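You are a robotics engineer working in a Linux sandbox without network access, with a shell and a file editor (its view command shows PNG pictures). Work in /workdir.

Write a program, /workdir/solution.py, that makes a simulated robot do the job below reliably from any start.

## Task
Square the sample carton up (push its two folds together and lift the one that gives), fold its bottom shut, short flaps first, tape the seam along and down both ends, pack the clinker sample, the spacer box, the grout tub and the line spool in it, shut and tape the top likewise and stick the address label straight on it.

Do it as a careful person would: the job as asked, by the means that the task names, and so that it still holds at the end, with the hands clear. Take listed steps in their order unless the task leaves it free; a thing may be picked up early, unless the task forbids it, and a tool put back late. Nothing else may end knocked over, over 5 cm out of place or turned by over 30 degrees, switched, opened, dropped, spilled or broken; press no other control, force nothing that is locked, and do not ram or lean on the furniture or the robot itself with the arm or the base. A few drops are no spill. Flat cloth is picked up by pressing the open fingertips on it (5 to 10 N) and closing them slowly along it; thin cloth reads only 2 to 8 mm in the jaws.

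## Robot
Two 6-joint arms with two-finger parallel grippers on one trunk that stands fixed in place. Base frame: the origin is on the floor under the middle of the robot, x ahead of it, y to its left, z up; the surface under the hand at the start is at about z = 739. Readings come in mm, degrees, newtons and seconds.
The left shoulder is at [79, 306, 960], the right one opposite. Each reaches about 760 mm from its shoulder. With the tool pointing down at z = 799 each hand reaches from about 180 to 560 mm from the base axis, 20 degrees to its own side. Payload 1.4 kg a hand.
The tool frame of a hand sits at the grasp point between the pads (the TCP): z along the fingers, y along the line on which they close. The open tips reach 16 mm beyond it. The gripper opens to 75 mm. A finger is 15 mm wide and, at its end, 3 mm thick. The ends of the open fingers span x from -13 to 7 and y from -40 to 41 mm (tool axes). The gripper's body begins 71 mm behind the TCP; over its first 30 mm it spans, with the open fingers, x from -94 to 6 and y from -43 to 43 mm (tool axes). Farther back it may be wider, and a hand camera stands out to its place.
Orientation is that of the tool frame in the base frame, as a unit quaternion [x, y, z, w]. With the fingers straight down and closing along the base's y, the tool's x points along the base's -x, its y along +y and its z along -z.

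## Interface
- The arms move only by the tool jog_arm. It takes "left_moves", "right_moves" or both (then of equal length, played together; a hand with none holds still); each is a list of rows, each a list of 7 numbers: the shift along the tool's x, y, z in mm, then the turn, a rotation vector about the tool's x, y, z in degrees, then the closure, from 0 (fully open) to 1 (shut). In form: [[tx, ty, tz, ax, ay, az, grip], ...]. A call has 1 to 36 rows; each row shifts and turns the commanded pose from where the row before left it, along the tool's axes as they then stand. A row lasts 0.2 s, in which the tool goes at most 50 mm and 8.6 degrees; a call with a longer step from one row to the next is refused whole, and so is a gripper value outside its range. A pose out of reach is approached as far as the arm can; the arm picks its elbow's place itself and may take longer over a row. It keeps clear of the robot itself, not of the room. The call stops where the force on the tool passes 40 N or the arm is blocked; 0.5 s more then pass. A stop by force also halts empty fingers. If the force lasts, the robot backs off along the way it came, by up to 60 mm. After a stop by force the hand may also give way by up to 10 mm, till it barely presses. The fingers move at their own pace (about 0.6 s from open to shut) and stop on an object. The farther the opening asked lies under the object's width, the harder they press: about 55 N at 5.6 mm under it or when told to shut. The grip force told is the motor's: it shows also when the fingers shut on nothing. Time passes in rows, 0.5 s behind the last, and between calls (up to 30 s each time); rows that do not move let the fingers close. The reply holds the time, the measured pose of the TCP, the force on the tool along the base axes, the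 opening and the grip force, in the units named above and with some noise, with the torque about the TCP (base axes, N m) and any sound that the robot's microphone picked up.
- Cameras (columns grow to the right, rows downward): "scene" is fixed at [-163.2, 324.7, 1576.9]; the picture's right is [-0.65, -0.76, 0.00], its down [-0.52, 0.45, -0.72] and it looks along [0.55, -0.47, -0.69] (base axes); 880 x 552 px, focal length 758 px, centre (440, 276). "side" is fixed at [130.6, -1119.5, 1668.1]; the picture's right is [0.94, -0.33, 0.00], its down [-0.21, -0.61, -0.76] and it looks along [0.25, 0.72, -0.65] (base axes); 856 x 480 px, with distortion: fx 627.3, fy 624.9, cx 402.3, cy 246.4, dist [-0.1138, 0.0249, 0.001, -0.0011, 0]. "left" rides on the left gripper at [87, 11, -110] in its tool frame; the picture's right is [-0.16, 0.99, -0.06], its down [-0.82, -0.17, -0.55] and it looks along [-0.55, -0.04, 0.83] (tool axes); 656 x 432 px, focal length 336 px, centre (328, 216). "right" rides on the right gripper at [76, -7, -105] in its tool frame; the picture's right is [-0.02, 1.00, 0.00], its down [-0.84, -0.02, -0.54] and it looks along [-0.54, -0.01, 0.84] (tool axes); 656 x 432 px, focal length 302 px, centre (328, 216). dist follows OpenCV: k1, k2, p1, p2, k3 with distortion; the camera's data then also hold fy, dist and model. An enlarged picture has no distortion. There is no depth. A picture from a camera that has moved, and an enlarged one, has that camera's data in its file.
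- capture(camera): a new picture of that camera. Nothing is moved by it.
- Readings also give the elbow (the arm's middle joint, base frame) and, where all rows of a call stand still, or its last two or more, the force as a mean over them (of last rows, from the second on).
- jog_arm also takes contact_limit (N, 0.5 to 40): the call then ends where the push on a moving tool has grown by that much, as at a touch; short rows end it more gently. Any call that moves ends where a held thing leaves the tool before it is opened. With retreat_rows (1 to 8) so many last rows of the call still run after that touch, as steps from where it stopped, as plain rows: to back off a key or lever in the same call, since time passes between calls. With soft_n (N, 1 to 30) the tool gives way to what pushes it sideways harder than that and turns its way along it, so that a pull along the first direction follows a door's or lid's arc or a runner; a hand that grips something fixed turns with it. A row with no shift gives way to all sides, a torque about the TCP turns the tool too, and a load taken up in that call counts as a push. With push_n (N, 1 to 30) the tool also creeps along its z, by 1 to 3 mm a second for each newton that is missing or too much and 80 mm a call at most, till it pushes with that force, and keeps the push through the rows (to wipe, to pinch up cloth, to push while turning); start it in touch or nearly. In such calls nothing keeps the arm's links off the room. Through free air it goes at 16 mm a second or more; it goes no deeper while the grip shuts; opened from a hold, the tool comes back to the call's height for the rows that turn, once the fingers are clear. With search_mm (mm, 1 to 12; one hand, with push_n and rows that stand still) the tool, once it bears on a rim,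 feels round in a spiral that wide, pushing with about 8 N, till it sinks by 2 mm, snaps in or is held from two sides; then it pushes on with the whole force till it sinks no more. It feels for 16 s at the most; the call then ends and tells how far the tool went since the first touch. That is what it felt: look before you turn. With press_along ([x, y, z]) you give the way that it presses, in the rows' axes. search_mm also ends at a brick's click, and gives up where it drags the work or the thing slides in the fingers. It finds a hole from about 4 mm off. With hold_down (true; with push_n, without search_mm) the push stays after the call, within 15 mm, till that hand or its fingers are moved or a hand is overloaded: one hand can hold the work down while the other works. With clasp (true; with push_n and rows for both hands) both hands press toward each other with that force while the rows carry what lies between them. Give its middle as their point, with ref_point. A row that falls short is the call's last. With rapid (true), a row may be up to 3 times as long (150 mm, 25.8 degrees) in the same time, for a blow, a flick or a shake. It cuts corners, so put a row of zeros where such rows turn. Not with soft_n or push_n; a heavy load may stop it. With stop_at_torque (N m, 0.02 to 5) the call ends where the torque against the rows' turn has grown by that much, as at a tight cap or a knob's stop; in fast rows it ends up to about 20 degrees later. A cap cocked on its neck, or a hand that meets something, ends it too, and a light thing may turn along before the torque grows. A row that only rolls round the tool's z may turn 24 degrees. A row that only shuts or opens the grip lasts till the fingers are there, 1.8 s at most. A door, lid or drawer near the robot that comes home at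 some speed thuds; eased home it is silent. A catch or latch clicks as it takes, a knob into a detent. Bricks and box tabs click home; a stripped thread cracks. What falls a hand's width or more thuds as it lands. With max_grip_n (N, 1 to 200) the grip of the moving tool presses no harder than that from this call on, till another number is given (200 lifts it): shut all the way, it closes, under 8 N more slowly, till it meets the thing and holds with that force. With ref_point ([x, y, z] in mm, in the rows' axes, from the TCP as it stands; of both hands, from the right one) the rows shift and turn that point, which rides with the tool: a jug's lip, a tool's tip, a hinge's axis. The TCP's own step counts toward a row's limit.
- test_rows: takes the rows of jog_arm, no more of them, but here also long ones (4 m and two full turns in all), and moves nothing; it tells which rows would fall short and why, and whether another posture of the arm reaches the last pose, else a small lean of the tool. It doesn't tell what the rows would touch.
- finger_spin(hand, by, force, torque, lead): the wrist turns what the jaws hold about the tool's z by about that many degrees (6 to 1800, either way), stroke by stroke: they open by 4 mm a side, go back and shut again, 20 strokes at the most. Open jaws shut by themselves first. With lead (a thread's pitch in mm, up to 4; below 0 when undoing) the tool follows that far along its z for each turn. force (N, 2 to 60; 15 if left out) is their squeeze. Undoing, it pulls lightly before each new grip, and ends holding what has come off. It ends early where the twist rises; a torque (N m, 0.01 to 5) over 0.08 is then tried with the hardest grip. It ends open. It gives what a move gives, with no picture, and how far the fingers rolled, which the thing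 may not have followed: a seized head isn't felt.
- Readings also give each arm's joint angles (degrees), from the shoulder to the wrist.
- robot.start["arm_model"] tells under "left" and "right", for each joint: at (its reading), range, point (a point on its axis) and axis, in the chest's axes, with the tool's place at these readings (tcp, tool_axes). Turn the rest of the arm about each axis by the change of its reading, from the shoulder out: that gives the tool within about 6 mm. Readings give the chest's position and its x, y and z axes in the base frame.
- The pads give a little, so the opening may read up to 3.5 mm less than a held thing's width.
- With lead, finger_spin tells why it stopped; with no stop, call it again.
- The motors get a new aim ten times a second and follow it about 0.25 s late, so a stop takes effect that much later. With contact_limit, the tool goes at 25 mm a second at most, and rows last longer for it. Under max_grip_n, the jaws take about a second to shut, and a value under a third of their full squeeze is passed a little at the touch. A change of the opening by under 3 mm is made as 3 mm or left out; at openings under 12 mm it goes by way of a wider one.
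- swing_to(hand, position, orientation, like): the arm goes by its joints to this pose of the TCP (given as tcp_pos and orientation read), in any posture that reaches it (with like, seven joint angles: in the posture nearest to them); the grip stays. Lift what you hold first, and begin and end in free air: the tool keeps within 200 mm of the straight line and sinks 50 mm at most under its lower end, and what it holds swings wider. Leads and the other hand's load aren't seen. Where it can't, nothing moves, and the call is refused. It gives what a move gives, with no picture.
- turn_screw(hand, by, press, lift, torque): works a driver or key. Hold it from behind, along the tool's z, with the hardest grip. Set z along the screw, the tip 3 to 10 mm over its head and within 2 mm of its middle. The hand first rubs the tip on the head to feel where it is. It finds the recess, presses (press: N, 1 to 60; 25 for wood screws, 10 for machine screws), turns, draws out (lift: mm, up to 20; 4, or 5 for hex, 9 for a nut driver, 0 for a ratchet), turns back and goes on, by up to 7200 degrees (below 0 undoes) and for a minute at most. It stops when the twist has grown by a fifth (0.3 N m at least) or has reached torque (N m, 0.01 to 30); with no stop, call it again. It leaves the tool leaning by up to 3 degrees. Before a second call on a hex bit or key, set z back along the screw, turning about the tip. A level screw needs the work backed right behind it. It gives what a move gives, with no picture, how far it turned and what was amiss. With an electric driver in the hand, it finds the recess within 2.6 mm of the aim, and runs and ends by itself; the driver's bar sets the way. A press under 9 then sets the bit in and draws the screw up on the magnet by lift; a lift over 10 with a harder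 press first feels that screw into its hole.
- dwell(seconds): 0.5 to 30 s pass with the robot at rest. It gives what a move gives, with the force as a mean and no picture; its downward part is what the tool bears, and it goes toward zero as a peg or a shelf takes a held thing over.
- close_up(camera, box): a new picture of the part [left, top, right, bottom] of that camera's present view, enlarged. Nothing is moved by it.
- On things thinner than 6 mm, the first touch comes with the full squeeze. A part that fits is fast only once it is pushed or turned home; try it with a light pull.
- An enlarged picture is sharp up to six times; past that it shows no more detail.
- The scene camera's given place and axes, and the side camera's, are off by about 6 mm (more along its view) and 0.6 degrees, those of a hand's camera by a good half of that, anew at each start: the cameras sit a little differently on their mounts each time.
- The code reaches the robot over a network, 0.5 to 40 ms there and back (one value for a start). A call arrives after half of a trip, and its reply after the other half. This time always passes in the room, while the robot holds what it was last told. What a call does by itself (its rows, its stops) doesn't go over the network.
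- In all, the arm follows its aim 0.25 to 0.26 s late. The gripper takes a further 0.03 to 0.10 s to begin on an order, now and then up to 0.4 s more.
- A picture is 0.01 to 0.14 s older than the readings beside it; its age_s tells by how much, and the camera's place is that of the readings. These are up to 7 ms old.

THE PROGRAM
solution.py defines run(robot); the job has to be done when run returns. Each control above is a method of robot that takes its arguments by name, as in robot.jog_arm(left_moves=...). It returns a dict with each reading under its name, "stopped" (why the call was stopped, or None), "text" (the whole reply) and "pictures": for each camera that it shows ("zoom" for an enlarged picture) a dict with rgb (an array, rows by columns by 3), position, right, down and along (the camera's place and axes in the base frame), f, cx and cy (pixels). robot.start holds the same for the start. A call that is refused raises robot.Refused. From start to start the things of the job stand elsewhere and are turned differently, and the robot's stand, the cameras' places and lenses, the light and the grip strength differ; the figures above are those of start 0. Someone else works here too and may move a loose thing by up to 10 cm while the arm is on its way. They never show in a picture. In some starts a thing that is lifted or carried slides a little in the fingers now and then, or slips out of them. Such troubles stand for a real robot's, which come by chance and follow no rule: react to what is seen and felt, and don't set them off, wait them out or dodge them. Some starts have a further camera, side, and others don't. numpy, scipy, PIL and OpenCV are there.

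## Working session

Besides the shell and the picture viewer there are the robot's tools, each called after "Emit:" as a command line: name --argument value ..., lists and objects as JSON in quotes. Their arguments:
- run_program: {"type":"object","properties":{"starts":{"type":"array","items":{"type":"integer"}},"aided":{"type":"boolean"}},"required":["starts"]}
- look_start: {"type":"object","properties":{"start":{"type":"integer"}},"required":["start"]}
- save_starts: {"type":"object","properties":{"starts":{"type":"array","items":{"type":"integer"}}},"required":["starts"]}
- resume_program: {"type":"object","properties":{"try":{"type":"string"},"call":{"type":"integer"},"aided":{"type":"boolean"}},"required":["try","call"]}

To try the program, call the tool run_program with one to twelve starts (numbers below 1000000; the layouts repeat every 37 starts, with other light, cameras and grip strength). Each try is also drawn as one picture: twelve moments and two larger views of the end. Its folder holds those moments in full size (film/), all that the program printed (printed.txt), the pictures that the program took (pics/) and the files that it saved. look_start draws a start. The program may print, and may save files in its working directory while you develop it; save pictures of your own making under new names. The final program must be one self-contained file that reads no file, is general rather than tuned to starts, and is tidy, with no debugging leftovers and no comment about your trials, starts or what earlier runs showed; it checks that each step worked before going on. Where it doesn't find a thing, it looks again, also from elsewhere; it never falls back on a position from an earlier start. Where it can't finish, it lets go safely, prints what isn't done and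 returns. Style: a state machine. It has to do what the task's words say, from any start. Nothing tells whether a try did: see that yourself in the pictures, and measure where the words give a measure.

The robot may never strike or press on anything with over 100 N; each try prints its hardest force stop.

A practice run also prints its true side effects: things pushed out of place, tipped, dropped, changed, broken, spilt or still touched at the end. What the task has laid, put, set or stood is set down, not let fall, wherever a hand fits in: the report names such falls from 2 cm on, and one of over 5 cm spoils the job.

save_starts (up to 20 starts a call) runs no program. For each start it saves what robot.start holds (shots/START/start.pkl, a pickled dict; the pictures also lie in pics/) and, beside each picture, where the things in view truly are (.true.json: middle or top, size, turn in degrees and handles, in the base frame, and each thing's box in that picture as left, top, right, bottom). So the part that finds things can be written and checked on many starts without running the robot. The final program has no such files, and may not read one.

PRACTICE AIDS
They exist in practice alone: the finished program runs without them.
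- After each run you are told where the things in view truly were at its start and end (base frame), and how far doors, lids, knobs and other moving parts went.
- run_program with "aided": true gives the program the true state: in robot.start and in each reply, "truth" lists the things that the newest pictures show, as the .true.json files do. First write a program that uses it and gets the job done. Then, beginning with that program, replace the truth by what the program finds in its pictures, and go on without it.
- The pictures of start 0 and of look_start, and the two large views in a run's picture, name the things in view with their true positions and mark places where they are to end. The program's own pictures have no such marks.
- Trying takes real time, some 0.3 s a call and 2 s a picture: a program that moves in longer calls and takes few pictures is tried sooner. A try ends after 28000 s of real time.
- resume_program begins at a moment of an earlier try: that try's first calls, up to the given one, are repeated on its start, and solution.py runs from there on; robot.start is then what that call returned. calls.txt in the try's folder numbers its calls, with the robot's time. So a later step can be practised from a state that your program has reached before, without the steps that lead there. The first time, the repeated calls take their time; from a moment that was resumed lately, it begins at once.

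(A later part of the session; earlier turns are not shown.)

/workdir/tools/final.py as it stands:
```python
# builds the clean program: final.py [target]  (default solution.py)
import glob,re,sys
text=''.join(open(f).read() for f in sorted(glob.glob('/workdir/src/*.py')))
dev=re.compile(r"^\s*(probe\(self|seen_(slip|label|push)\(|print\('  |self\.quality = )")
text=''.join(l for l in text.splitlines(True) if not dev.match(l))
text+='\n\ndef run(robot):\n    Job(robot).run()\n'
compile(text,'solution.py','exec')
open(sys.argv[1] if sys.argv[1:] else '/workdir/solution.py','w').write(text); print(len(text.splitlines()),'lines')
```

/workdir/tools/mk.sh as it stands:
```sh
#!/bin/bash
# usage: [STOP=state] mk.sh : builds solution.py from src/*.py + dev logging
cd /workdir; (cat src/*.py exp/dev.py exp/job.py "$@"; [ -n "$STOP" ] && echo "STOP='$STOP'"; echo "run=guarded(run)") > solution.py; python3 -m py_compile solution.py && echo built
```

```bash
cd /workdir && cp -r src old/src_111 && python3 tools/final.py && cp solution.py old/clean_111.py
```

```text
2673 lines
```

Emit:
run_program --starts '[284,285,286,287,288,289,290,291,292,293,294,295]'

```text
start 284: the program ran to its end; ended at 686 s after 576 calls; force stops 0; side effects: none; picture: runs/111_start284/film.png
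truly, at the start (base frame, mm): sample carton middle [423.0, -55.0, 737.0], turned -79.0 degrees; clinker sample middle [263.0, 152.0, 748.0], turned 60.0 degrees; sample carton inside top [379.0, -64.0, 819.0], turned -79.0 degrees; spacer box middle [350.0, 330.0, 753.0], turned 122.0 degrees; grout tub middle [431.0, 251.0, 755.0], turned 27.0 degrees; line spool middle [434.0, 102.0, 754.0], turned 155.0 degrees; address label middle [530.0, 189.0, 811.0], turned -85.0 degrees; sample carton left bottom flap middle [332.0, -42.0, 744.0], turned to 0.0 degrees (shut 90.0, open 0.0); sample carton front bottom flap middle [334.0, -73.0, 737.0], turned to 0.0 degrees (shut 90.0, open 0.0); label feeder middle [556.0, 191.0, 773.0], turned -85.0 degrees; sample carton left wall middle [417.0, -26.0, 744.0], turned to 2.0 degrees (shut 90.0, open 0.0); sample carton back bottom flap middle [364.0, -230.0, 747.0], turned to 0.0 degrees (shut 90.0, open 0.0); crayon pack middle [465.0, 399.0, 746.0], turned 24.0 degrees; sample carton right bottom flap middle [374.0, -258.0, 740.0], turned to -0.0 degrees (shut 90.0, open 0.0); sample carton back wall middle [454.0, -212.0, 747.0], turned to 178.0 degrees (shut 90.0, open 0.0); sample carton left top flap middle [503.0, -9.0, 744.0], turned to 0.0 degrees (shut 90.0, open 0.0)
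truly, at the end (base frame, mm): sample carton middle [488.0, 0.0, 737.0], turned -80.0 degrees; clinker sample middle [263.0, 152.0, 748.0], turned 60.0 degrees; sample carton inside top [444.0, -8.0, 819.0], turned -80.0 degrees; spacer box middle [350.0, 330.0, 753.0], turned 122.0 degrees; grout tub middle [431.0, 251.0, 755.0], turned 27.0 degrees; line spool middle [309.0, -14.0, 754.0], turned -125.0 degrees; address label middle [530.0, 189.0, 811.0], turned -85.0 degrees; crayon pack middle [465.0, 399.0, 746.0], turned 24.0 degrees; red tape gun middle [461.0, -485.0, 764.0], turned 37.0 degrees; spare tape roll middle [511.0, -640.0, 760.0], turned -85.0 degrees; label feeder middle [556.0, 191.0, 773.0], turned -85.0 degrees; sample carton right bottom flap middle [433.0, -190.0, 781.0], turned to 0.2 degrees (shut 90.0, open 0.0); sample carton back bottom flap middle [421.0, -148.0, 828.0], turned to 0.2 degrees (shut 90.0, open 0.0); sample carton left bottom flap middle [394.0, 28.0, 785.0], turned to 0.1 degrees (shut 90.0, open 0.0); sample carton left wall middle [480.0, 44.0, 785.0], turned to 33.1 degrees (shut 90.0, open 0.0)
truly, parts that move: sample carton left bottom flap turns from 90 (shut) to 0 (open) degrees: 0 at the start, -0.2 to 0.2 on the way, 0.1 at the end; sample carton front bottom flap turns from 90 (shut) to 0 (open) degrees: 0 at the start, 0 to 1.3 on the way, 0.1 at the end; sample carton left wall turns from 90 (shut) to 0 (open) degrees: 2 at the start, 2 to 93.1 on the way, 33.1 at the end; sample carton back bottom flap turns from 90 (shut) to 0 (open) degrees: 0 at the start, 0 to 0.2 on the way, 0.2 at the end; sample carton right bottom flap turns from 90 (shut) to 0 (open) degrees: -0 at the start, -0 to 0.9 on the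 way, 0.2 at the end; sample carton back wall turns from 90 (shut) to 0 (open) degrees: 178 at the start, 86.9 to 178 on the way, 146.9 at the end; sample carton left top flap turns from 90 (shut) to 0 (open) degrees: 0 at the start, 0 to 0.1 on the way, -0 at the end; sample carton right wall turns from 90 (shut) to 0 (open) degrees: 2 at the start, 2 to 93.1 on the way, 33.1 at the end
Trouble in trying to square the carton up: a fingertip slid off its fold
Trouble in trying to square the carton up: the left hand did not get the line spool
Trouble in trying to square the carton up: a fingertip slid off its fold
Trouble in trying to square the carton up: there is no room to draw the carton
Trouble in trying to square the carton up: there is no room to draw the carton
Trouble in trying to square the carton up: there is no room to draw the carton
Trouble in trying to square the carton up: there is no room to draw the carton
Not done: square the carton up; shut and tape the bottom; pack the grout tub; pack the line spool; pack the clinker sample; pack the spacer box; shut and tape the top; stick the label on; put the tape gun back

start 285: the program ran to its end; ended at 1805 s after 1529 calls; force stops 0; side effects: none; picture: runs/111_start285/film.png
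truly, at the start (base frame, mm): sample carton middle [384.0, -142.0, 739.0], turned -71.0 degrees; clinker sample middle [303.0, 86.0, 751.0], turned -57.0 degrees; sample carton inside top [342.0, -156.0, 821.0], turned -71.0 degrees; spacer box middle [436.0, 88.0, 755.0], turned -129.0 degrees; grout tub middle [257.0, 330.0, 757.0], turned -60.0 degrees; line spool middle [317.0, 226.0, 755.0], turned -159.0 degrees; address label middle [447.0, 218.0, 813.0], turned -85.0 degrees; sample carton left wall middle [375.0, -114.0, 746.0], turned to 2.0 degrees (shut 90.0, open 0.0); sample carton left bottom flap middle [292.0, -141.0, 746.0], turned to 0.0 degrees (shut 90.0, open 0.0); sample carton front bottom flap middle [298.0, -171.0, 739.0], turned to 0.0 degrees (shut 90.0, open 0.0); sample carton back wall middle [435.0, -294.0, 749.0], turned to 178.0 degrees (shut 90.0, open 0.0); sample carton left top flap middle [458.0, -86.0, 746.0], turned to 0.0 degrees (shut 90.0, open 0.0); sample carton back bottom flap middle [349.0, -323.0, 749.0], turned to 0.0 degrees (shut 90.0, open 0.0); sample carton front top flap middle [471.0, -113.0, 739.0], turned to 0.0 degrees (shut 90.0, open 0.0); sample carton back top flap middle [522.0, -265.0, 749.0], turned to 0.0 degrees (shut 90.0, open 0.0); crayon pack middle [480.0, 346.0, 748.0], turned 1.0 degrees
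truly, at the end (base frame, mm): sample carton middle [559.0, -154.0, 790.0], turned -55.0 degrees; clinker sample middle [456.0, -197.0, 758.0], turned -56.0 degrees; sample carton inside top [492.0, -200.0, 745.0], turned -55.0 degrees; spacer box middle [527.0, -182.0, 761.0], turned 125.0 degrees; grout tub middle [523.0, -270.0, 764.0], turned 153.0 degrees; line spool middle [480.0, -116.0, 762.0], turned -83.0 degrees; address label middle [459.0, -217.0, 842.0], turned -145.0 degrees; crayon pack middle [480.0, 346.0, 748.0], turned 1.0 degrees; red tape gun middle [458.0, -483.0, 766.0], turned 10.0 degrees; label feeder middle [473.0, 220.0, 775.0], turned -85.0 degrees; sample carton back wall middle [424.0, -246.0, 790.0], turned to 89.3 degrees (shut 90.0, open 0.0); sample carton back top flap middle [457.0, -222.0, 840.0], turned to 90.2 degrees (shut 90.0, open 0.0); sample carton right top flap middle [532.0, -258.0, 837.0], turned to 89.9 degrees (shut 90.0, open 0.0); spare tape roll middle [520.0, -698.0, 762.0], turned -86.0 degrees; sample carton back bottom flap middle [457.0, -222.0, 739.0], turned to 90.0 degrees (shut 90.0, open 0.0); sample carton right wall middle [555.0, -291.0, 790.0], turned to 90.7 degrees (shut 90.0, open 0.0)
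truly, parts that move: sample carton left wall turns from 90 (shut) to 0 (open) degrees: 2 at the start, 2 to 135 on the way, 90.7 at the end; sample carton left bottom flap turns from 90 (shut) to 0 (open) degrees: 0 at the start, 0 to 126.2 on the way, 89.7 at the end; sample carton front bottom flap turns from 90 (shut) to 0 (open) degrees: 0 at the start, -21.3 to 90.3 on the way, 90 at the end; sample carton back wall turns from 90 (shut) to 0 (open) degrees: 178 at the start, 45 to 178 on the way, 89.3 at the end; sample carton left top flap turns from 90 (shut) to 0 (open) degrees: 0 at the start, -0.6 to 120.2 on the way, 89.9 at the end; sample carton back bottom flap turns from 90 (shut) to 0 (open) degrees: 0 at the start, -20.6 to 90.3 on the way, 90 at the end; sample carton front top flap turns from 90 (shut) to 0 (open) degrees: 0 at the start, -19.9 to 90.3 on the way, 90.2 at the end; sample carton back top flap turns from 90 (shut) to 0 (open) degrees: 0 at the start, -21.5 to 90.3 on the way, 90.2 at the end
Trouble in trying to pack the spacer box: something is in the way of the spacer box
The carton is packed, taped and labelled.

start 286: the program ran to its end; ended at 1842 s after 1583 calls; force stops 0; side effects: none; picture: runs/111_start286/film.png
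truly, at the start (base frame, mm): sample carton middle [401.0, -53.0, 749.0], turned -75.0 degrees; clinker sample middle [248.0, 153.0, 760.0], turned 96.0 degrees; sample carton inside top [358.0, -65.0, 831.0], turned -75.0 degrees; spacer box middle [386.0, 200.0, 764.0], turned -82.0 degrees; grout tub middle [277.0, 256.0, 766.0], turned -127.0 degrees; line spool middle [379.0, 309.0, 767.0], turned -94.0 degrees; address label middle [495.0, 177.0, 822.0], turned -70.0 degrees; sample carton left bottom flap middle [309.0, -47.0, 756.0], turned to 0.0 degrees (shut 90.0, open 0.0); sample carton front bottom flap middle [313.0, -77.0, 749.0], turned to 0.0 degrees (shut 90.0, open 0.0); sample carton left wall middle [393.0, -24.0, 756.0], turned to 2.0 degrees (shut 90.0, open 0.0); label feeder middle [519.0, 186.0, 785.0], turned -70.0 degrees; crayon pack middle [424.0, 409.0, 758.0], turned -32.0 degrees; sample carton back bottom flap middle [354.0, -231.0, 759.0], turned to 0.0 degrees (shut 90.0, open 0.0); sample carton right bottom flap middle [366.0, -259.0, 752.0], turned to -0.0 degrees (shut 90.0, open 0.0); sample carton back wall middle [442.0, -207.0, 759.0], turned to 178.0 degrees (shut 90.0, open 0.0); sample carton left top flap middle [478.0, -1.0, 756.0], turned to 0.0 degrees (shut 90.0, open 0.0)
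truly, at the end (base frame, mm): sample carton middle [561.0, -151.0, 800.0], turned -54.0 degrees; clinker sample middle [460.0, -193.0, 767.0], turned 121.0 degrees; sample carton inside top [495.0, -200.0, 755.0], turned -54.0 degrees; spacer box middle [527.0, -176.0, 772.0], turned -53.0 degrees; line spool middle [482.0, -112.0, 774.0], turned 32.0 degrees; address label middle [462.0, -219.0, 852.0], turned -144.0 degrees; crayon pack middle [424.0, 409.0, 758.0], turned -32.0 degrees; red tape gun middle [444.0, -442.0, 776.0], turned -11.0 degrees; sample carton back wall middle [426.0, -243.0, 800.0], turned to 87.8 degrees (shut 90.0, open 0.0); spare tape roll middle [509.0, -617.0, 771.0], turned -83.0 degrees; label feeder middle [519.0, 186.0, 785.0], turned -70.0 degrees; sample carton back top flap middle [458.0, -219.0, 850.0], turned to 90.2 degrees (shut 90.0, open 0.0); sample carton right top flap middle [537.0, -254.0, 847.0], turned to 89.9 degrees (shut 90.0, open 0.0); sample carton back bottom flap middle [458.0, -219.0, 749.0], turned to 90.0 degrees (shut 90.0, open 0.0); sample carton right wall middle [559.0, -287.0, 800.0], turned to 92.2 degrees (shut 90.0, open 0.0); sample carton left top flap middle [450.0, -141.0, 847.0], turned to 89.9 degrees (shut 90.0, open 0.0)
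truly, parts that move: sample carton left bottom flap turns from 90 (shut) to 0 (open) degrees: 0 at the start, -1.4 to 127.8 on the way, 89.7 at the end; sample carton front bottom flap turns from 90 (shut) to 0 (open) degrees: 0 at the start, -21.7 to 90.3 on the way, 90 at the end; sample carton left wall turns from 90 (shut) to 0 (open) degrees: 2 at the start, 2 to 135 on the way, 92.2 at the end; sample carton back bottom flap turns from 90 (shut) to 0 (open) degrees: 0 at the start, -20.4 to 90.3 on the way, 90 at the end; sample carton right bottom flap turns from 90 (shut) to 0 (open) degrees: -0 at the start, -0 to 125.8 on the way, 89.7 at the end; sample carton back wall turns from 90 (shut) to 0 (open) degrees: 178 at the start, 45 to 178 on the way, 87.8 at the end; sample carton left top flap turns from 90 (shut) to 0 (open) degrees: 0 at the start, 0 to 120.9 on the way, 89.9 at the end; sample carton right wall turns from 90 (shut) to 0 (open) degrees: 2 at the start, 2 to 135 on the way, 92.2 at the end
The carton is packed, taped and labelled.

start 287: the program ran to its end; ended at 2031 s after 1674 calls; force stops 0; side effects: none; picture: runs/111_start287/film.png
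truly, at the start (base frame, mm): sample carton middle [514.0, -209.0, 738.0], turned -110.0 degrees; clinker sample middle [604.0, 153.0, 748.0], turned 12.0 degrees; sample carton inside top [472.0, -193.0, 820.0], turned -110.0 degrees; spacer box middle [441.0, 200.0, 755.0], turned 86.0 degrees; grout tub middle [458.0, 94.0, 756.0], turned -165.0 degrees; line spool middle [406.0, -2.0, 755.0], turned 26.0 degrees; address label middle [620.0, 40.0, 812.0], turned -91.0 degrees; sample carton front bottom flap middle [428.0, -177.0, 738.0], turned to 0.0 degrees (shut 90.0, open 0.0); sample carton back bottom flap middle [372.0, -327.0, 748.0], turned to 0.0 degrees (shut 90.0, open 0.0); sample carton left bottom flap middle [442.0, -150.0, 745.0], turned to 0.0 degrees (shut 90.0, open 0.0); sample carton right bottom flap middle [365.0, -356.0, 741.0], turned to -0.0 degrees (shut 90.0, open 0.0); sample carton back wall middle [458.0, -359.0, 748.0], turned to 178.0 degrees (shut 90.0, open 0.0); sample carton left wall middle [524.0, -181.0, 745.0], turned to 2.0 degrees (shut 90.0, open 0.0); sample carton right wall middle [447.0, -387.0, 741.0], turned to 2.0 degrees (shut 90.0, open 0.0); sample carton left top flap middle [606.0, -211.0, 745.0], turned to 0.0 degrees (shut 90.0, open 0.0); sample carton front top flap middle [599.0, -241.0, 738.0], turned to 0.0 degrees (shut 90.0, open 0.0)
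truly, at the end (base frame, mm): sample carton middle [538.0, -180.0, 789.0], turned -56.0 degrees; clinker sample middle [438.0, -217.0, 756.0], turned -58.0 degrees; sample carton inside top [471.0, -226.0, 744.0], turned -56.0 degrees; spacer box middle [502.0, -199.0, 762.0], turned 124.0 degrees; line spool middle [459.0, -136.0, 762.0], turned 164.0 degrees; address label middle [433.0, -243.0, 842.0], turned -147.0 degrees; sample carton back wall middle [400.0, -266.0, 789.0], turned to 87.8 degrees (shut 90.0, open 0.0); sample carton back top flap middle [433.0, -244.0, 840.0], turned to 90.2 degrees (shut 90.0, open 0.0); sample carton right top flap middle [510.0, -281.0, 836.0], turned to 89.9 degrees (shut 90.0, open 0.0); red tape gun middle [500.0, -633.0, 766.0], turned 24.0 degrees; sample carton back bottom flap middle [433.0, -244.0, 738.0], turned to 90.0 degrees (shut 90.0, open 0.0); sample carton right wall middle [532.0, -316.0, 789.0], turned to 92.2 degrees (shut 90.0, open 0.0); crayon pack middle [577.0, 247.0, 748.0], turned 14.0 degrees; sample carton left top flap middle [428.0, -165.0, 836.0], turned to 89.9 degrees (shut 90.0, open 0.0); sample carton right bottom flap middle [510.0, -281.0, 742.0], turned to 89.7 degrees (shut 90.0, open 0.0); sample carton front top flap middle [505.0, -203.0, 840.0], turned to 90.2 degrees (shut 90.0, open 0.0)
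truly, parts that move: sample carton front bottom flap turns from 90 (shut) to 0 (open) degrees: 0 at the start, -21.2 to 90.3 on the way, 90 at the end; sample carton back bottom flap turns from 90 (shut) to 0 (open) degrees: 0 at the start, -20.1 to 90.3 on the way, 90 at the end; sample carton left bottom flap turns from 90 (shut) to 0 (open) degrees: 0 at the start, -0.1 to 128.4 on the way, 89.7 at the end; sample carton right bottom flap turns from 90 (shut) to 0 (open) degrees: -0 at the start, -1.2 to 126.1 on the way, 89.7 at the end; sample carton back wall turns from 90 (shut) to 0 (open) degrees: 178 at the start, 45 to 178 on the way, 87.8 at the end; sample carton left wall turns from 90 (shut) to 0 (open) degrees: 2 at the start, 2 to 135 on the way, 92.2 at the end; sample carton right wall turns from 90 (shut) to 0 (open) degrees: 2 at the start, 2 to 135 on the way, 92.2 at the end; sample carton left top flap turns from 90 (shut) to 0 (open) degrees: 0 at the start, -1.3 to 125.6 on the way, 89.9 at the end
Trouble in trying to shut and tape the bottom: stopped in row 8 (right hand): the held thing left the tool; the commanded pose is now the measured one
The carton is packed, taped and labelled.

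start 288: the program ran to its end; ended at 1763 s after 1505 calls; force stops 0; side effects: none; picture: runs/111_start288/film.png
truly, at the start (base frame, mm): clinker sample middle [348.0, -51.0, 757.0], turned 56.0 degrees; sample carton inside top [481.0, -323.0, 828.0], turned -90.0 degrees; spacer box middle [411.0, 182.0, 761.0], turned -59.0 degrees; grout tub middle [347.0, 77.0, 764.0], turned 61.0 degrees; line spool middle [509.0, -154.0, 763.0], turned 28.0 degrees; address label middle [607.0, -3.0, 819.0], turned -87.0 degrees; sample carton left bottom flap middle [438.0, -293.0, 753.0], turned to 0.0 degrees (shut 90.0, open 0.0); sample carton front bottom flap middle [434.0, -324.0, 746.0], turned to 0.0 degrees (shut 90.0, open 0.0); sample carton left wall middle [526.0, -293.0, 753.0], turned to 2.0 degrees (shut 90.0, open 0.0); sample carton back bottom flap middle [435.0, -483.0, 755.0], turned to 0.0 degrees (shut 90.0, open 0.0); crayon pack middle [537.0, 200.0, 755.0], turned -17.0 degrees; label feeder middle [633.0, -2.0, 782.0], turned -87.0 degrees; sample carton right bottom flap middle [439.0, -514.0, 749.0], turned to -0.0 degrees (shut 90.0, open 0.0); sample carton left top flap middle [613.0, -293.0, 753.0], turned to 0.0 degrees (shut 90.0, open 0.0); sample carton back wall middle [526.0, -483.0, 755.0], turned to 178.0 degrees (shut 90.0, open 0.0); sample carton front top flap middle [617.0, -323.0, 746.0], turned to 0.0 degrees (shut 90.0, open 0.0)
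truly, at the end (base frame, mm): sample carton middle [538.0, -185.0, 796.0], turned -57.0 degrees; clinker sample middle [436.0, -226.0, 765.0], turned 122.0 degrees; sample carton inside top [470.0, -230.0, 752.0], turned -57.0 degrees; spacer box middle [507.0, -214.0, 767.0], turned 121.0 degrees; grout tub middle [500.0, -298.0, 771.0], turned -54.0 degrees; line spool middle [461.0, -148.0, 770.0], turned 89.0 degrees; address label middle [435.0, -248.0, 849.0], turned -147.0 degrees; sample carton back wall middle [398.0, -270.0, 796.0], turned to 87.8 degrees (shut 90.0, open 0.0); sample carton back top flap middle [432.0, -247.0, 847.0], turned to 90.2 degrees (shut 90.0, open 0.0); sample carton right top flap middle [509.0, -286.0, 843.0], turned to 89.9 degrees (shut 90.0, open 0.0); crayon pack middle [537.0, 200.0, 755.0], turned -17.0 degrees; sample carton back bottom flap middle [432.0, -247.0, 746.0], turned to 90.0 degrees (shut 90.0, open 0.0); sample carton right wall middle [530.0, -321.0, 796.0], turned to 92.2 degrees (shut 90.0, open 0.0); sample carton left top flap middle [428.0, -169.0, 843.0], turned to 89.9 degrees (shut 90.0, open 0.0); sample carton front top flap middle [504.0, -208.0, 847.0], turned to 90.2 degrees (shut 90.0, open 0.0); red tape gun middle [524.0, -690.0, 773.0], turned -11.0 degrees
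truly, parts that move: sample carton left bottom flap turns from 90 (shut) to 0 (open) degrees: 0 at the start, -1.5 to 128.6 on the way, 89.7 at the end; sample carton front bottom flap turns from 90 (shut) to 0 (open) degrees: 0 at the start, -21.6 to 90.3 on the way, 90 at the end; sample carton left wall turns from 90 (shut) to 0 (open) degrees: 2 at the start, 2 to 135 on the way, 92.2 at the end; sample carton back bottom flap turns from 90 (shut) to 0 (open) degrees: 0 at the start, -20.1 to 90.3 on the way, 90 at the end; sample carton right bottom flap turns from 90 (shut) to 0 (open) degrees: -0 at the start, -0 to 126 on the way, 89.7 at the end; sample carton left top flap turns from 90 (shut) to 0 (open) degrees: 0 at the start, -1.3 to 124.7 on the way, 89.9 at the end; sample carton back wall turns from 90 (shut) to 0 (open) degrees: 178 at the start, 45 to 178 on the way, 87.8 at the end; sample carton front top flap turns from 90 (shut) to 0 (open) degrees: 0 at the start, -20.3 to 90.3 on the way, 90.2 at the end
The carton is packed, taped and labelled.

start 289: the program ran to its end; ended at 1773 s after 1484 calls; force stops 0; side effects: none; picture: runs/111_start289/film.png
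truly, at the start (base frame, mm): sample carton middle [522.0, -287.0, 741.0], turned -58.0 degrees; clinker sample middle [405.0, -96.0, 751.0], turned -4.0 degrees; sample carton inside top [484.0, -310.0, 823.0], turned -58.0 degrees; spacer box middle [412.0, 156.0, 758.0], turned 4.0 degrees; grout tub middle [441.0, 64.0, 757.0], turned -7.0 degrees; line spool middle [348.0, 4.0, 757.0], turned -35.0 degrees; address label middle [533.0, -7.0, 815.0], turned -98.0 degrees; sample carton left bottom flap middle [431.0, -307.0, 748.0], turned to 0.0 degrees (shut 90.0, open 0.0); sample carton front bottom flap middle [444.0, -335.0, 741.0], turned to 0.0 degrees (shut 90.0, open 0.0); sample carton left wall middle [506.0, -261.0, 748.0], turned to 2.0 degrees (shut 90.0, open 0.0); sample carton left top flap middle [580.0, -215.0, 748.0], turned to 0.0 degrees (shut 90.0, open 0.0); sample carton back bottom flap middle [528.0, -471.0, 751.0], turned to 0.0 degrees (shut 90.0, open 0.0); sample carton front top flap middle [599.0, -239.0, 741.0], turned to 0.0 degrees (shut 90.0, open 0.0); crayon pack middle [573.0, 239.0, 750.0], turned 12.0 degrees; sample carton back wall middle [606.0, -423.0, 751.0], turned to 178.0 degrees (shut 90.0, open 0.0); label feeder middle [559.0, -11.0, 777.0], turned -98.0 degrees
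truly, at the end (base frame, mm): sample carton middle [514.0, -208.0, 792.0], turned -59.0 degrees; clinker sample middle [407.0, -240.0, 758.0], turned -60.0 degrees; sample carton inside top [444.0, -250.0, 747.0], turned -59.0 degrees; grout tub middle [468.0, -316.0, 764.0], turned -65.0 degrees; line spool middle [437.0, -164.0, 764.0], turned 102.0 degrees; address label middle [408.0, -267.0, 844.0], turned -149.0 degrees; sample carton back wall middle [371.0, -286.0, 792.0], turned to 87.8 degrees (shut 90.0, open 0.0); sample carton back top flap middle [406.0, -265.0, 842.0], turned to 90.2 degrees (shut 90.0, open 0.0); sample carton right top flap middle [481.0, -307.0, 839.0], turned to 89.9 degrees (shut 90.0, open 0.0); sample carton right wall middle [500.0, -343.0, 792.0], turned to 92.2 degrees (shut 90.0, open 0.0); sample carton back bottom flap middle [406.0, -265.0, 741.0], turned to 90.0 degrees (shut 90.0, open 0.0); sample carton left top flap middle [405.0, -187.0, 839.0], turned to 89.9 degrees (shut 90.0, open 0.0); sample carton front top flap middle [480.0, -229.0, 842.0], turned to 90.2 degrees (shut 90.0, open 0.0); crayon pack middle [573.0, 239.0, 750.0], turned 12.0 degrees; sample carton left wall middle [385.0, -151.0, 792.0], turned to 92.2 degrees (shut 90.0, open 0.0); sample carton left bottom flap middle [405.0, -187.0, 745.0], turned to 89.7 degrees (shut 90.0, open 0.0)
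truly, parts that move: sample carton left bottom flap turns from 90 (shut) to 0 (open) degrees: 0 at the start, -0.6 to 126 on the way, 89.7 at the end; sample carton front bottom flap turns from 90 (shut) to 0 (open) degrees: 0 at the start, -21.7 to 90.3 on the way, 90 at the end; sample carton left wall turns from 90 (shut) to 0 (open) degrees: 2 at the start, 2 to 135 on the way, 92.2 at the end; sample carton left top flap turns from 90 (shut) to 0 (open) degrees: 0 at the start, -1.2 to 119.4 on the way, 89.9 at the end; sample carton back bottom flap turns from 90 (shut) to 0 (open) degrees: 0 at the start, -20.3 to 90.3 on the way, 90 at the end; sample carton front top flap turns from 90 (shut) to 0 (open) degrees: 0 at the start, -20.6 to 90.3 on the way, 90.2 at the end; sample carton back wall turns from 90 (shut) to 0 (open) degrees: 178 at the start, 45 to 178 on the way, 87.8 at the end; sample carton back top flap turns from 90 (shut) to 0 (open) degrees: 0 at the start, -21.3 to 90.3 on the way, 90.2 at the end
The carton is packed, taped and labelled.

start 290: the program ran to its end; ended at 1926 s after 1664 calls; force stops 0; side effects: none; picture: runs/111_start290/film.png
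truly, at the start (base frame, mm): sample carton middle [454.0, -313.0, 735.0], turned -79.0 degrees; clinker sample middle [434.0, -62.0, 746.0], turned 95.0 degrees; sample carton inside top [411.0, -322.0, 817.0], turned -79.0 degrees; spacer box middle [451.0, 94.0, 749.0], turned -131.0 degrees; grout tub middle [503.0, 15.0, 753.0], turned 108.0 degrees; line spool middle [567.0, -98.0, 751.0], turned 74.0 degrees; address label middle [673.0, -84.0, 808.0], turned -86.0 degrees; sample carton left bottom flap middle [363.0, -301.0, 742.0], turned to 0.0 degrees (shut 90.0, open 0.0); sample carton front bottom flap middle [365.0, -331.0, 735.0], turned to 0.0 degrees (shut 90.0, open 0.0); sample carton left wall middle [449.0, -283.0, 742.0], turned to 2.0 degrees (shut 90.0, open 0.0); sample carton back bottom flap middle [396.0, -488.0, 744.0], turned to 0.0 degrees (shut 90.0, open 0.0); sample carton left top flap middle [534.0, -266.0, 742.0], turned to 0.0 degrees (shut 90.0, open 0.0); sample carton front top flap middle [544.0, -295.0, 735.0], turned to 0.0 degrees (shut 90.0, open 0.0); sample carton back wall middle [486.0, -470.0, 744.0], turned to 178.0 degrees (shut 90.0, open 0.0); sample carton right bottom flap middle [406.0, -516.0, 738.0], turned to -0.0 degrees (shut 90.0, open 0.0); sample carton right wall middle [492.0, -500.0, 738.0], turned to 2.0 degrees (shut 90.0, open 0.0)
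truly, at the end (base frame, mm): sample carton middle [544.0, -157.0, 786.0], turned -55.0 degrees; clinker sample middle [444.0, -199.0, 754.0], turned -59.0 degrees; sample carton inside top [477.0, -204.0, 741.0], turned -55.0 degrees; grout tub middle [508.0, -269.0, 760.0], turned 40.0 degrees; line spool middle [467.0, -120.0, 758.0], turned -134.0 degrees; address label middle [440.0, -225.0, 838.0], turned -146.0 degrees; sample carton back wall middle [408.0, -249.0, 786.0], turned to 89.5 degrees (shut 90.0, open 0.0); sample carton back top flap middle [442.0, -226.0, 836.0], turned to 90.2 degrees (shut 90.0, open 0.0); sample carton right top flap middle [517.0, -261.0, 832.0], turned to 89.9 degrees (shut 90.0, open 0.0); sample carton back bottom flap middle [442.0, -226.0, 735.0], turned to 90.0 degrees (shut 90.0, open 0.0); sample carton right wall middle [540.0, -295.0, 786.0], turned to 90.5 degrees (shut 90.0, open 0.0); sample carton left top flap middle [435.0, -145.0, 832.0], turned to 89.9 degrees (shut 90.0, open 0.0); sample carton right bottom flap middle [517.0, -261.0, 739.0], turned to 89.7 degrees (shut 90.0, open 0.0); red tape gun middle [511.0, -732.0, 762.0], turned 8.0 degrees
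truly, parts that move: sample carton left bottom flap turns from 90 (shut) to 0 (open) degrees: 0 at the start, 0 to 126.7 on the way, 89.7 at the end; sample carton front bottom flap turns from 90 (shut) to 0 (open) degrees: 0 at the start, -21.4 to 90.3 on the way, 90 at the end; sample carton left wall turns from 90 (shut) to 0 (open) degrees: 2 at the start, 2 to 135 on the way, 90.5 at the end; sample carton back bottom flap turns from 90 (shut) to 0 (open) degrees: 0 at the start, -20.3 to 90.3 on the way, 90 at the end; sample carton left top flap turns from 90 (shut) to 0 (open) degrees: 0 at the start, -2 to 120.5 on the way, 89.9 at the end; sample carton front top flap turns from 90 (shut) to 0 (open) degrees: 0 at the start, -20.3 to 90.3 on the way, 90.2 at the end; sample carton back wall turns from 90 (shut) to 0 (open) degrees: 178 at the start, 45 to 178 on the way, 89.5 at the end; sample carton right bottom flap turns from 90 (shut) to 0 (open) degrees: -0 at the start, -2 to 126.6 on the way, 89.7 at the end
Trouble in trying to pack the line spool: stopped in row 5 (right hand): the held thing left the tool; the commanded pose is now the measured one
The carton is packed, taped and labelled.

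start 291: the program ran to its end; ended at 1821 s after 1457 calls; force stops 0; side effects: none; picture: runs/111_start291/film.png
truly, at the start (base frame, mm): sample carton middle [450.0, -191.0, 741.0], turned -96.0 degrees; clinker sample middle [369.0, 13.0, 752.0], turned -165.0 degrees; sample carton inside top [405.0, -186.0, 823.0], turned -96.0 degrees; spacer box middle [525.0, 123.0, 756.0], turned -16.0 degrees; grout tub middle [411.0, 122.0, 760.0], turned -85.0 degrees; line spool middle [313.0, 164.0, 759.0], turned 63.0 degrees; address label middle [553.0, 7.0, 815.0], turned -84.0 degrees; sample carton front bottom flap middle [359.0, -180.0, 741.0], turned to 0.0 degrees (shut 90.0, open 0.0); sample carton left bottom flap middle [366.0, -151.0, 748.0], turned to 0.0 degrees (shut 90.0, open 0.0); sample carton back bottom flap middle [341.0, -339.0, 751.0], turned to 0.0 degrees (shut 90.0, open 0.0); sample carton left wall middle [453.0, -161.0, 748.0], turned to 2.0 degrees (shut 90.0, open 0.0); crayon pack middle [474.0, 253.0, 751.0], turned 0.0 degrees; sample carton right bottom flap middle [342.0, -370.0, 744.0], turned to -0.0 degrees (shut 90.0, open 0.0); sample carton back wall middle [432.0, -349.0, 751.0], turned to 178.0 degrees (shut 90.0, open 0.0); sample carton right wall middle [429.0, -380.0, 744.0], turned to 2.0 degrees (shut 90.0, open 0.0); label feeder middle [579.0, 10.0, 777.0], turned -84.0 degrees
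truly, at the end (base frame, mm): sample carton middle [532.0, -177.0, 792.0], turned -56.0 degrees; clinker sample middle [429.0, -217.0, 759.0], turned -57.0 degrees; sample carton inside top [464.0, -223.0, 747.0], turned -56.0 degrees; spacer box middle [503.0, -209.0, 764.0], turned -54.0 degrees; grout tub middle [494.0, -293.0, 767.0], turned -143.0 degrees; line spool middle [454.0, -140.0, 766.0], turned 22.0 degrees; address label middle [429.0, -245.0, 844.0], turned -146.0 degrees; crayon pack middle [474.0, 253.0, 751.0], turned 0.0 degrees; sample carton back wall middle [393.0, -264.0, 792.0], turned to 87.8 degrees (shut 90.0, open 0.0); sample carton back top flap middle [426.0, -241.0, 842.0], turned to 90.2 degrees (shut 90.0, open 0.0); sample carton right top flap middle [503.0, -279.0, 839.0], turned to 89.9 degrees (shut 90.0, open 0.0); sample carton back bottom flap middle [426.0, -241.0, 741.0], turned to 90.0 degrees (shut 90.0, open 0.0); sample carton right wall middle [525.0, -313.0, 792.0], turned to 92.2 degrees (shut 90.0, open 0.0); red tape gun middle [533.0, -575.0, 768.0], turned 32.0 degrees; sample carton left top flap middle [421.0, -163.0, 839.0], turned to 89.9 degrees (shut 90.0, open 0.0); sample carton front top flap middle [498.0, -200.0, 842.0], turned to 90.2 degrees (shut 90.0, open 0.0)
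truly, parts that move: sample carton front bottom flap turns from 90 (shut) to 0 (open) degrees: 0 at the start, -21.6 to 90.3 on the way, 90 at the end; sample carton left bottom flap turns from 90 (shut) to 0 (open) degrees: 0 at the start, -0.1 to 127.3 on the way, 89.7 at the end; sample carton back bottom flap turns from 90 (shut) to 0 (open) degrees: 0 at the start, -20.7 to 90.3 on the way, 90 at the end; sample carton left wall turns from 90 (shut) to 0 (open) degrees: 2 at the start, 2 to 135 on the way, 92.2 at the end; sample carton right bottom flap turns from 90 (shut) to 0 (open) degrees: -0 at the start, -1 to 125.2 on the way, 89.7 at the end; sample carton back wall turns from 90 (shut) to 0 (open) degrees: 178 at the start, 45 to 178 on the way, 87.8 at the end; sample carton right wall turns from 90 (shut) to 0 (open) degrees: 2 at the start, 2 to 135 on the way, 92.2 at the end; sample carton right top flap turns from 90 (shut) to 0 (open) degrees: -0 at the start, -0 to 120.8 on the way, 89.9 at the end
Trouble in trying to pack the spacer box: there is no room to set the spacer box aside
Trouble in trying to pack the spacer box: there is no room to set the spacer box aside
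The carton is packed, taped and labelled.

start 292: the program ran to its end; ended at 1828 s after 1506 calls; force stops 0; side effects: none; picture: runs/111_start292/film.png
truly, at the start (base frame, mm): sample carton middle [384.0, -266.0, 743.0], turned -85.0 degrees; clinker sample middle [293.0, -31.0, 754.0], turned -95.0 degrees; sample carton inside top [340.0, -270.0, 824.0], turned -85.0 degrees; spacer box middle [371.0, -79.0, 758.0], turned -123.0 degrees; grout tub middle [390.0, 83.0, 759.0], turned -136.0 degrees; line spool middle [314.0, 75.0, 760.0], turned -179.0 degrees; address label middle [530.0, -57.0, 816.0], turned -80.0 degrees; sample carton left bottom flap middle [294.0, -244.0, 749.0], turned to 0.0 degrees (shut 90.0, open 0.0); sample carton front bottom flap middle [293.0, -274.0, 743.0], turned to 0.0 degrees (shut 90.0, open 0.0); sample carton left wall middle [381.0, -236.0, 749.0], turned to 2.0 degrees (shut 90.0, open 0.0); sample carton back bottom flap middle [307.0, -434.0, 752.0], turned to 0.0 degrees (shut 90.0, open 0.0); sample carton left top flap middle [468.0, -228.0, 749.0], turned to 0.0 degrees (shut 90.0, open 0.0); sample carton back wall middle [398.0, -425.0, 752.0], turned to 178.0 degrees (shut 90.0, open 0.0); sample carton front top flap middle [475.0, -258.0, 743.0], turned to 0.0 degrees (shut 90.0, open 0.0); sample carton right bottom flap middle [314.0, -463.0, 745.0], turned to -0.0 degrees (shut 90.0, open 0.0); sample carton right wall middle [401.0, -456.0, 745.0], turned to 2.0 degrees (shut 90.0, open 0.0)
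truly, at the end (base frame, mm): sample carton middle [509.0, -209.0, 793.0], turned -59.0 degrees; clinker sample middle [401.0, -241.0, 761.0], turned -62.0 degrees; sample carton inside top [439.0, -252.0, 749.0], turned -59.0 degrees; spacer box middle [474.0, -234.0, 765.0], turned -59.0 degrees; grout tub middle [463.0, -317.0, 766.0], turned 180.0 degrees; line spool middle [432.0, -167.0, 768.0], turned -75.0 degrees; address label middle [403.0, -270.0, 846.0], turned -148.0 degrees; sample carton back wall middle [367.0, -291.0, 793.0], turned to 88.6 degrees (shut 90.0, open 0.0); red tape gun middle [400.0, -614.0, 770.0], turned -20.0 degrees; sample carton back top flap middle [402.0, -270.0, 844.0], turned to 90.2 degrees (shut 90.0, open 0.0); sample carton right top flap middle [476.0, -310.0, 840.0], turned to 89.9 degrees (shut 90.0, open 0.0); sample carton back bottom flap middle [402.0, -270.0, 743.0], turned to 90.0 degrees (shut 90.0, open 0.0); sample carton right wall middle [496.0, -346.0, 793.0], turned to 91.4 degrees (shut 90.0, open 0.0); sample carton left top flap middle [400.0, -190.0, 840.0], turned to 89.9 degrees (shut 90.0, open 0.0); crayon pack middle [509.0, 177.0, 752.0], turned -12.0 degrees; sample carton front top flap middle [474.0, -230.0, 844.0], turned to 90.2 degrees (shut 90.0, open 0.0)
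truly, parts that move: sample carton left bottom flap turns from 90 (shut) to 0 (open) degrees: 0 at the start, 0 to 126.9 on the way, 89.7 at the end; sample carton front bottom flap turns from 90 (shut) to 0 (open) degrees: 0 at the start, -21.6 to 90.3 on the way, 90 at the end; sample carton left wall turns from 90 (shut) to 0 (open) degrees: 2 at the start, 2 to 135 on the way, 91.4 at the end; sample carton back bottom flap turns from 90 (shut) to 0 (open) degrees: 0 at the start, -20.3 to 90.3 on the way, 90 at the end; sample carton left top flap turns from 90 (shut) to 0 (open) degrees: 0 at the start, 0 to 121.5 on the way, 89.9 at the end; sample carton back wall turns from 90 (shut) to 0 (open) degrees: 178 at the start, 45 to 178 on the way, 88.6 at the end; sample carton front top flap turns from 90 (shut) to 0 (open) degrees: 0 at the start, -20.9 to 90.3 on the way, 90.2 at the end; sample carton right bottom flap turns from 90 (shut) to 0 (open) degrees: -0 at the start, -0.1 to 125.2 on the way, 89.7 at the end
The carton is packed, taped and labelled.

start 293: the program ran to its end; ended at 1768 s after 1444 calls; force stops 0; side effects: none; picture: runs/111_start293/film.png
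truly, at the start (base frame, mm): sample carton middle [462.0, -249.0, 744.0], turned -92.0 degrees; clinker sample middle [288.0, -31.0, 755.0], turned -83.0 degrees; sample carton inside top [417.0, -248.0, 825.0], turned -92.0 degrees; spacer box middle [376.0, 32.0, 758.0], turned -161.0 degrees; grout tub middle [412.0, -58.0, 761.0], turned -76.0 degrees; line spool middle [386.0, 130.0, 760.0], turned 62.0 degrees; address label middle [524.0, -17.0, 817.0], turned -86.0 degrees; sample carton left bottom flap middle [376.0, -216.0, 750.0], turned to 0.0 degrees (shut 90.0, open 0.0); sample carton front bottom flap middle [371.0, -246.0, 744.0], turned to 0.0 degrees (shut 90.0, open 0.0); sample carton left wall middle [463.0, -219.0, 750.0], turned to 2.0 degrees (shut 90.0, open 0.0); sample carton back bottom flap middle [365.0, -406.0, 753.0], turned to 0.0 degrees (shut 90.0, open 0.0); sample carton left top flap middle [551.0, -223.0, 750.0], turned to 0.0 degrees (shut 90.0, open 0.0); sample carton right bottom flap middle [367.0, -436.0, 747.0], turned to -0.0 degrees (shut 90.0, open 0.0); sample carton back wall middle [456.0, -409.0, 753.0], turned to 178.0 degrees (shut 90.0, open 0.0); crayon pack middle [458.0, 232.0, 754.0], turned 10.0 degrees; sample carton front top flap middle [553.0, -253.0, 744.0], turned to 0.0 degrees (shut 90.0, open 0.0)
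truly, at the end (base frame, mm): sample carton middle [519.0, -207.0, 794.0], turned -59.0 degrees; clinker sample middle [414.0, -239.0, 762.0], turned -61.0 degrees; sample carton inside top [449.0, -249.0, 750.0], turned -59.0 degrees; spacer box middle [489.0, -234.0, 764.0], turned -60.0 degrees; grout tub middle [473.0, -316.0, 768.0], turned -77.0 degrees; line spool middle [447.0, -165.0, 767.0], turned 150.0 degrees; address label middle [413.0, -270.0, 847.0], turned -150.0 degrees; sample carton back wall middle [375.0, -285.0, 794.0], turned to 87.8 degrees (shut 90.0, open 0.0); sample carton back top flap middle [410.0, -265.0, 845.0], turned to 90.2 degrees (shut 90.0, open 0.0); crayon pack middle [458.0, 232.0, 754.0], turned 10.0 degrees; red tape gun middle [461.0, -611.0, 771.0], turned 27.0 degrees; sample carton right top flap middle [485.0, -307.0, 841.0], turned to 89.9 degrees (shut 90.0, open 0.0); sample carton right wall middle [504.0, -343.0, 794.0], turned to 92.2 degrees (shut 90.0, open 0.0); sample carton back bottom flap middle [410.0, -265.0, 744.0], turned to 90.0 degrees (shut 90.0, open 0.0); sample carton left top flap middle [409.0, -186.0, 841.0], turned to 89.9 degrees (shut 90.0, open 0.0); sample carton right bottom flap middle [485.0, -307.0, 747.0], turned to 89.7 degrees (shut 90.0, open 0.0)
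truly, parts that move: sample carton left bottom flap turns from 90 (shut) to 0 (open) degrees: 0 at the start, -1.2 to 127.4 on the way, 89.7 at the end; sample carton front bottom flap turns from 90 (shut) to 0 (open) degrees: 0 at the start, -21.7 to 90.3 on the way, 90 at the end; sample carton left wall turns from 90 (shut) to 0 (open) degrees: 2 at the start, 2 to 135 on the way, 92.2 at the end; sample carton back bottom flap turns from 90 (shut) to 0 (open) degrees: 0 at the start, -20.6 to 90.3 on the way, 90 at the end; sample carton left top flap turns from 90 (shut) to 0 (open) degrees: 0 at the start, -0.9 to 120.7 on the way, 89.9 at the end; sample carton right bottom flap turns from 90 (shut) to 0 (open) degrees: -0 at the start, -0 to 123.4 on the way, 89.7 at the end; sample carton back wall turns from 90 (shut) to 0 (open) degrees: 178 at the start, 45 to 178 on the way, 87.8 at the end; sample carton front top flap turns from 90 (shut) to 0 (open) degrees: 0 at the start, -20.4 to 90.3 on the way, 90.2 at the end
The carton is packed, taped and labelled.

start 294: the program ran to its end; ended at 1903 s after 1631 calls; force stops 0; side effects: none; picture: runs/111_start294/film.png
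truly, at the start (base frame, mm): sample carton middle [397.0, -108.0, 746.0], turned -84.0 degrees; clinker sample middle [309.0, 151.0, 756.0], turned 9.0 degrees; sample carton inside top [352.0, -113.0, 828.0], turned -84.0 degrees; spacer box middle [418.0, 105.0, 760.0], turned -89.0 degrees; grout tub middle [296.0, 76.0, 762.0], turned 74.0 degrees; line spool middle [286.0, 245.0, 762.0], turned -99.0 degrees; address label middle [562.0, 129.0, 819.0], turned -90.0 degrees; sample carton left bottom flap middle [307.0, -87.0, 753.0], turned to 0.0 degrees (shut 90.0, open 0.0); sample carton front bottom flap middle [306.0, -117.0, 746.0], turned to 0.0 degrees (shut 90.0, open 0.0); sample carton left wall middle [394.0, -78.0, 753.0], turned to 2.0 degrees (shut 90.0, open 0.0); sample carton back bottom flap middle [322.0, -277.0, 755.0], turned to 0.0 degrees (shut 90.0, open 0.0); sample carton right bottom flap middle [329.0, -306.0, 749.0], turned to -0.0 degrees (shut 90.0, open 0.0); sample carton back wall middle [413.0, -267.0, 755.0], turned to 178.0 degrees (shut 90.0, open 0.0); sample carton left top flap middle [481.0, -70.0, 753.0], turned to 0.0 degrees (shut 90.0, open 0.0); sample carton front top flap middle [488.0, -99.0, 746.0], turned to 0.0 degrees (shut 90.0, open 0.0); crayon pack middle [496.0, 340.0, 754.0], turned 11.0 degrees
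truly, at the end (base frame, mm): sample carton middle [543.0, -180.0, 796.0], turned -57.0 degrees; clinker sample middle [440.0, -219.0, 763.0], turned 117.0 degrees; sample carton inside top [475.0, -225.0, 752.0], turned -57.0 degrees; spacer box middle [507.0, -204.0, 767.0], turned 123.0 degrees; grout tub middle [499.0, -287.0, 769.0], turned -104.0 degrees; line spool middle [463.0, -135.0, 770.0], turned 9.0 degrees; address label middle [439.0, -242.0, 849.0], turned -146.0 degrees; red tape gun middle [454.0, -536.0, 773.0], turned 44.0 degrees; crayon pack middle [496.0, 340.0, 754.0], turned 11.0 degrees; sample carton back wall middle [403.0, -265.0, 796.0], turned to 87.8 degrees (shut 90.0, open 0.0); sample carton back top flap middle [437.0, -243.0, 847.0], turned to 90.2 degrees (shut 90.0, open 0.0); spare tape roll middle [472.0, -695.0, 769.0], turned -90.0 degrees; sample carton right top flap middle [514.0, -281.0, 843.0], turned to 89.9 degrees (shut 90.0, open 0.0); sample carton back bottom flap middle [437.0, -243.0, 746.0], turned to 90.0 degrees (shut 90.0, open 0.0); sample carton right wall middle [535.0, -316.0, 796.0], turned to 92.2 degrees (shut 90.0, open 0.0); sample carton left top flap middle [433.0, -164.0, 843.0], turned to 89.9 degrees (shut 90.0, open 0.0)
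truly, parts that move: sample carton left bottom flap turns from 90 (shut) to 0 (open) degrees: 0 at the start, 0 to 126.7 on the way, 89.7 at the end; sample carton front bottom flap turns from 90 (shut) to 0 (open) degrees: 0 at the start, -21.6 to 90.3 on the way, 90 at the end; sample carton left wall turns from 90 (shut) to 0 (open) degrees: 2 at the start, 2 to 134 on the way, 92.2 at the end; sample carton back bottom flap turns from 90 (shut) to 0 (open) degrees: 0 at the start, -20.5 to 90.3 on the way, 90 at the end; sample carton right bottom flap turns from 90 (shut) to 0 (open) degrees: -0 at the start, -1.4 to 125.3 on the way, 89.7 at the end; sample carton back wall turns from 90 (shut) to 0 (open) degrees: 178 at the start, 46 to 178 on the way, 87.8 at the end; sample carton left top flap turns from 90 (shut) to 0 (open) degrees: 0 at the start, -6 to 121.9 on the way, 89.9 at the end; sample carton front top flap turns from 90 (shut) to 0 (open) degrees: 0 at the start, -20.4 to 90.3 on the way, 90.2 at the end
Trouble in trying to pack the spacer box: the left hand does not get down round the spacer box
Trouble in trying to pack the spacer box: no hand can get at the spacer box
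The carton is packed, taped and labelled.

start 295: the program ran to its end; ended at 1897 s after 1624 calls; force stops 0; side effects: none; picture: runs/111_start295/film.png
truly, at the start (base frame, mm): sample carton middle [454.0, -229.0, 736.0], turned -87.0 degrees; clinker sample middle [391.0, 38.0, 746.0], turned -137.0 degrees; sample carton inside top [409.0, -232.0, 818.0], turned -87.0 degrees; spacer box middle [485.0, 0.0, 751.0], turned -88.0 degrees; grout tub middle [397.0, 191.0, 752.0], turned 133.0 degrees; line spool middle [513.0, 118.0, 753.0], turned 117.0 degrees; address label middle [609.0, 68.0, 809.0], turned -99.0 degrees; sample carton left bottom flap middle [365.0, -204.0, 743.0], turned to 0.0 degrees (shut 90.0, open 0.0); sample carton front bottom flap middle [363.0, -234.0, 736.0], turned to 0.0 degrees (shut 90.0, open 0.0); sample carton left wall middle [452.0, -199.0, 743.0], turned to 2.0 degrees (shut 90.0, open 0.0); sample carton back bottom flap middle [372.0, -394.0, 746.0], turned to 0.0 degrees (shut 90.0, open 0.0); sample carton left top flap middle [539.0, -194.0, 743.0], turned to 0.0 degrees (shut 90.0, open 0.0); sample carton front top flap middle [545.0, -224.0, 736.0], turned to 0.0 degrees (shut 90.0, open 0.0); sample carton back wall middle [463.0, -389.0, 746.0], turned to 178.0 degrees (shut 90.0, open 0.0); sample carton right bottom flap middle [378.0, -424.0, 739.0], turned to -0.0 degrees (shut 90.0, open 0.0); sample carton right wall middle [465.0, -419.0, 739.0], turned to 2.0 degrees (shut 90.0, open 0.0)
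truly, at the end (base frame, mm): sample carton middle [545.0, -178.0, 787.0], turned -56.0 degrees; clinker sample middle [442.0, -217.0, 753.0], turned -56.0 degrees; sample carton inside top [478.0, -224.0, 742.0], turned -56.0 degrees; spacer box middle [513.0, -206.0, 758.0], turned 124.0 degrees; grout tub middle [503.0, -285.0, 759.0], turned 48.0 degrees; line spool middle [463.0, -134.0, 760.0], turned -90.0 degrees; address label middle [443.0, -244.0, 839.0], turned -144.0 degrees; sample carton back wall middle [406.0, -265.0, 787.0], turned to 87.8 degrees (shut 90.0, open 0.0); sample carton back top flap middle [440.0, -242.0, 837.0], turned to 90.2 degrees (shut 90.0, open 0.0); crayon pack middle [551.0, 246.0, 746.0], turned 14.0 degrees; sample carton right top flap middle [517.0, -279.0, 834.0], turned to 89.9 degrees (shut 90.0, open 0.0); sample carton back bottom flap middle [440.0, -242.0, 736.0], turned to 90.0 degrees (shut 90.0, open 0.0); sample carton right wall middle [539.0, -314.0, 787.0], turned to 92.2 degrees (shut 90.0, open 0.0); sample carton left top flap middle [434.0, -164.0, 834.0], turned to 89.9 degrees (shut 90.0, open 0.0); red tape gun middle [543.0, -637.0, 763.0], turned 41.0 degrees; sample carton front top flap middle [511.0, -201.0, 837.0], turned to 90.2 degrees (shut 90.0, open 0.0)
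truly, parts that move: sample carton left bottom flap turns from 90 (shut) to 0 (open) degrees: 0 at the start, -1.2 to 125.9 on the way, 89.7 at the end; sample carton front bottom flap turns from 90 (shut) to 0 (open) degrees: 0 at the start, -21.2 to 90.3 on the way, 90 at the end; sample carton left wall turns from 90 (shut) to 0 (open) degrees: 2 at the start, 2 to 135 on the way, 92.2 at the end; sample carton back bottom flap turns from 90 (shut) to 0 (open) degrees: 0 at the start, -21 to 90.3 on the way, 90 at the end; sample carton left top flap turns from 90 (shut) to 0 (open) degrees: 0 at the start, -1.5 to 120.4 on the way, 89.9 at the end; sample carton front top flap turns from 90 (shut) to 0 (open) degrees: 0 at the start, -20.3 to 90.3 on the way, 90.2 at the end; sample carton back wall turns from 90 (shut) to 0 (open) degrees: 178 at the start, 45 to 178 on the way, 87.8 at the end; sample carton right bottom flap turns from 90 (shut) to 0 (open) degrees: -0 at the start, -0 to 124.6 on the way, 89.7 at the end
Trouble in trying to square the carton up: the left hand did not get the spacer box
The carton is packed, taped and labelled.
```

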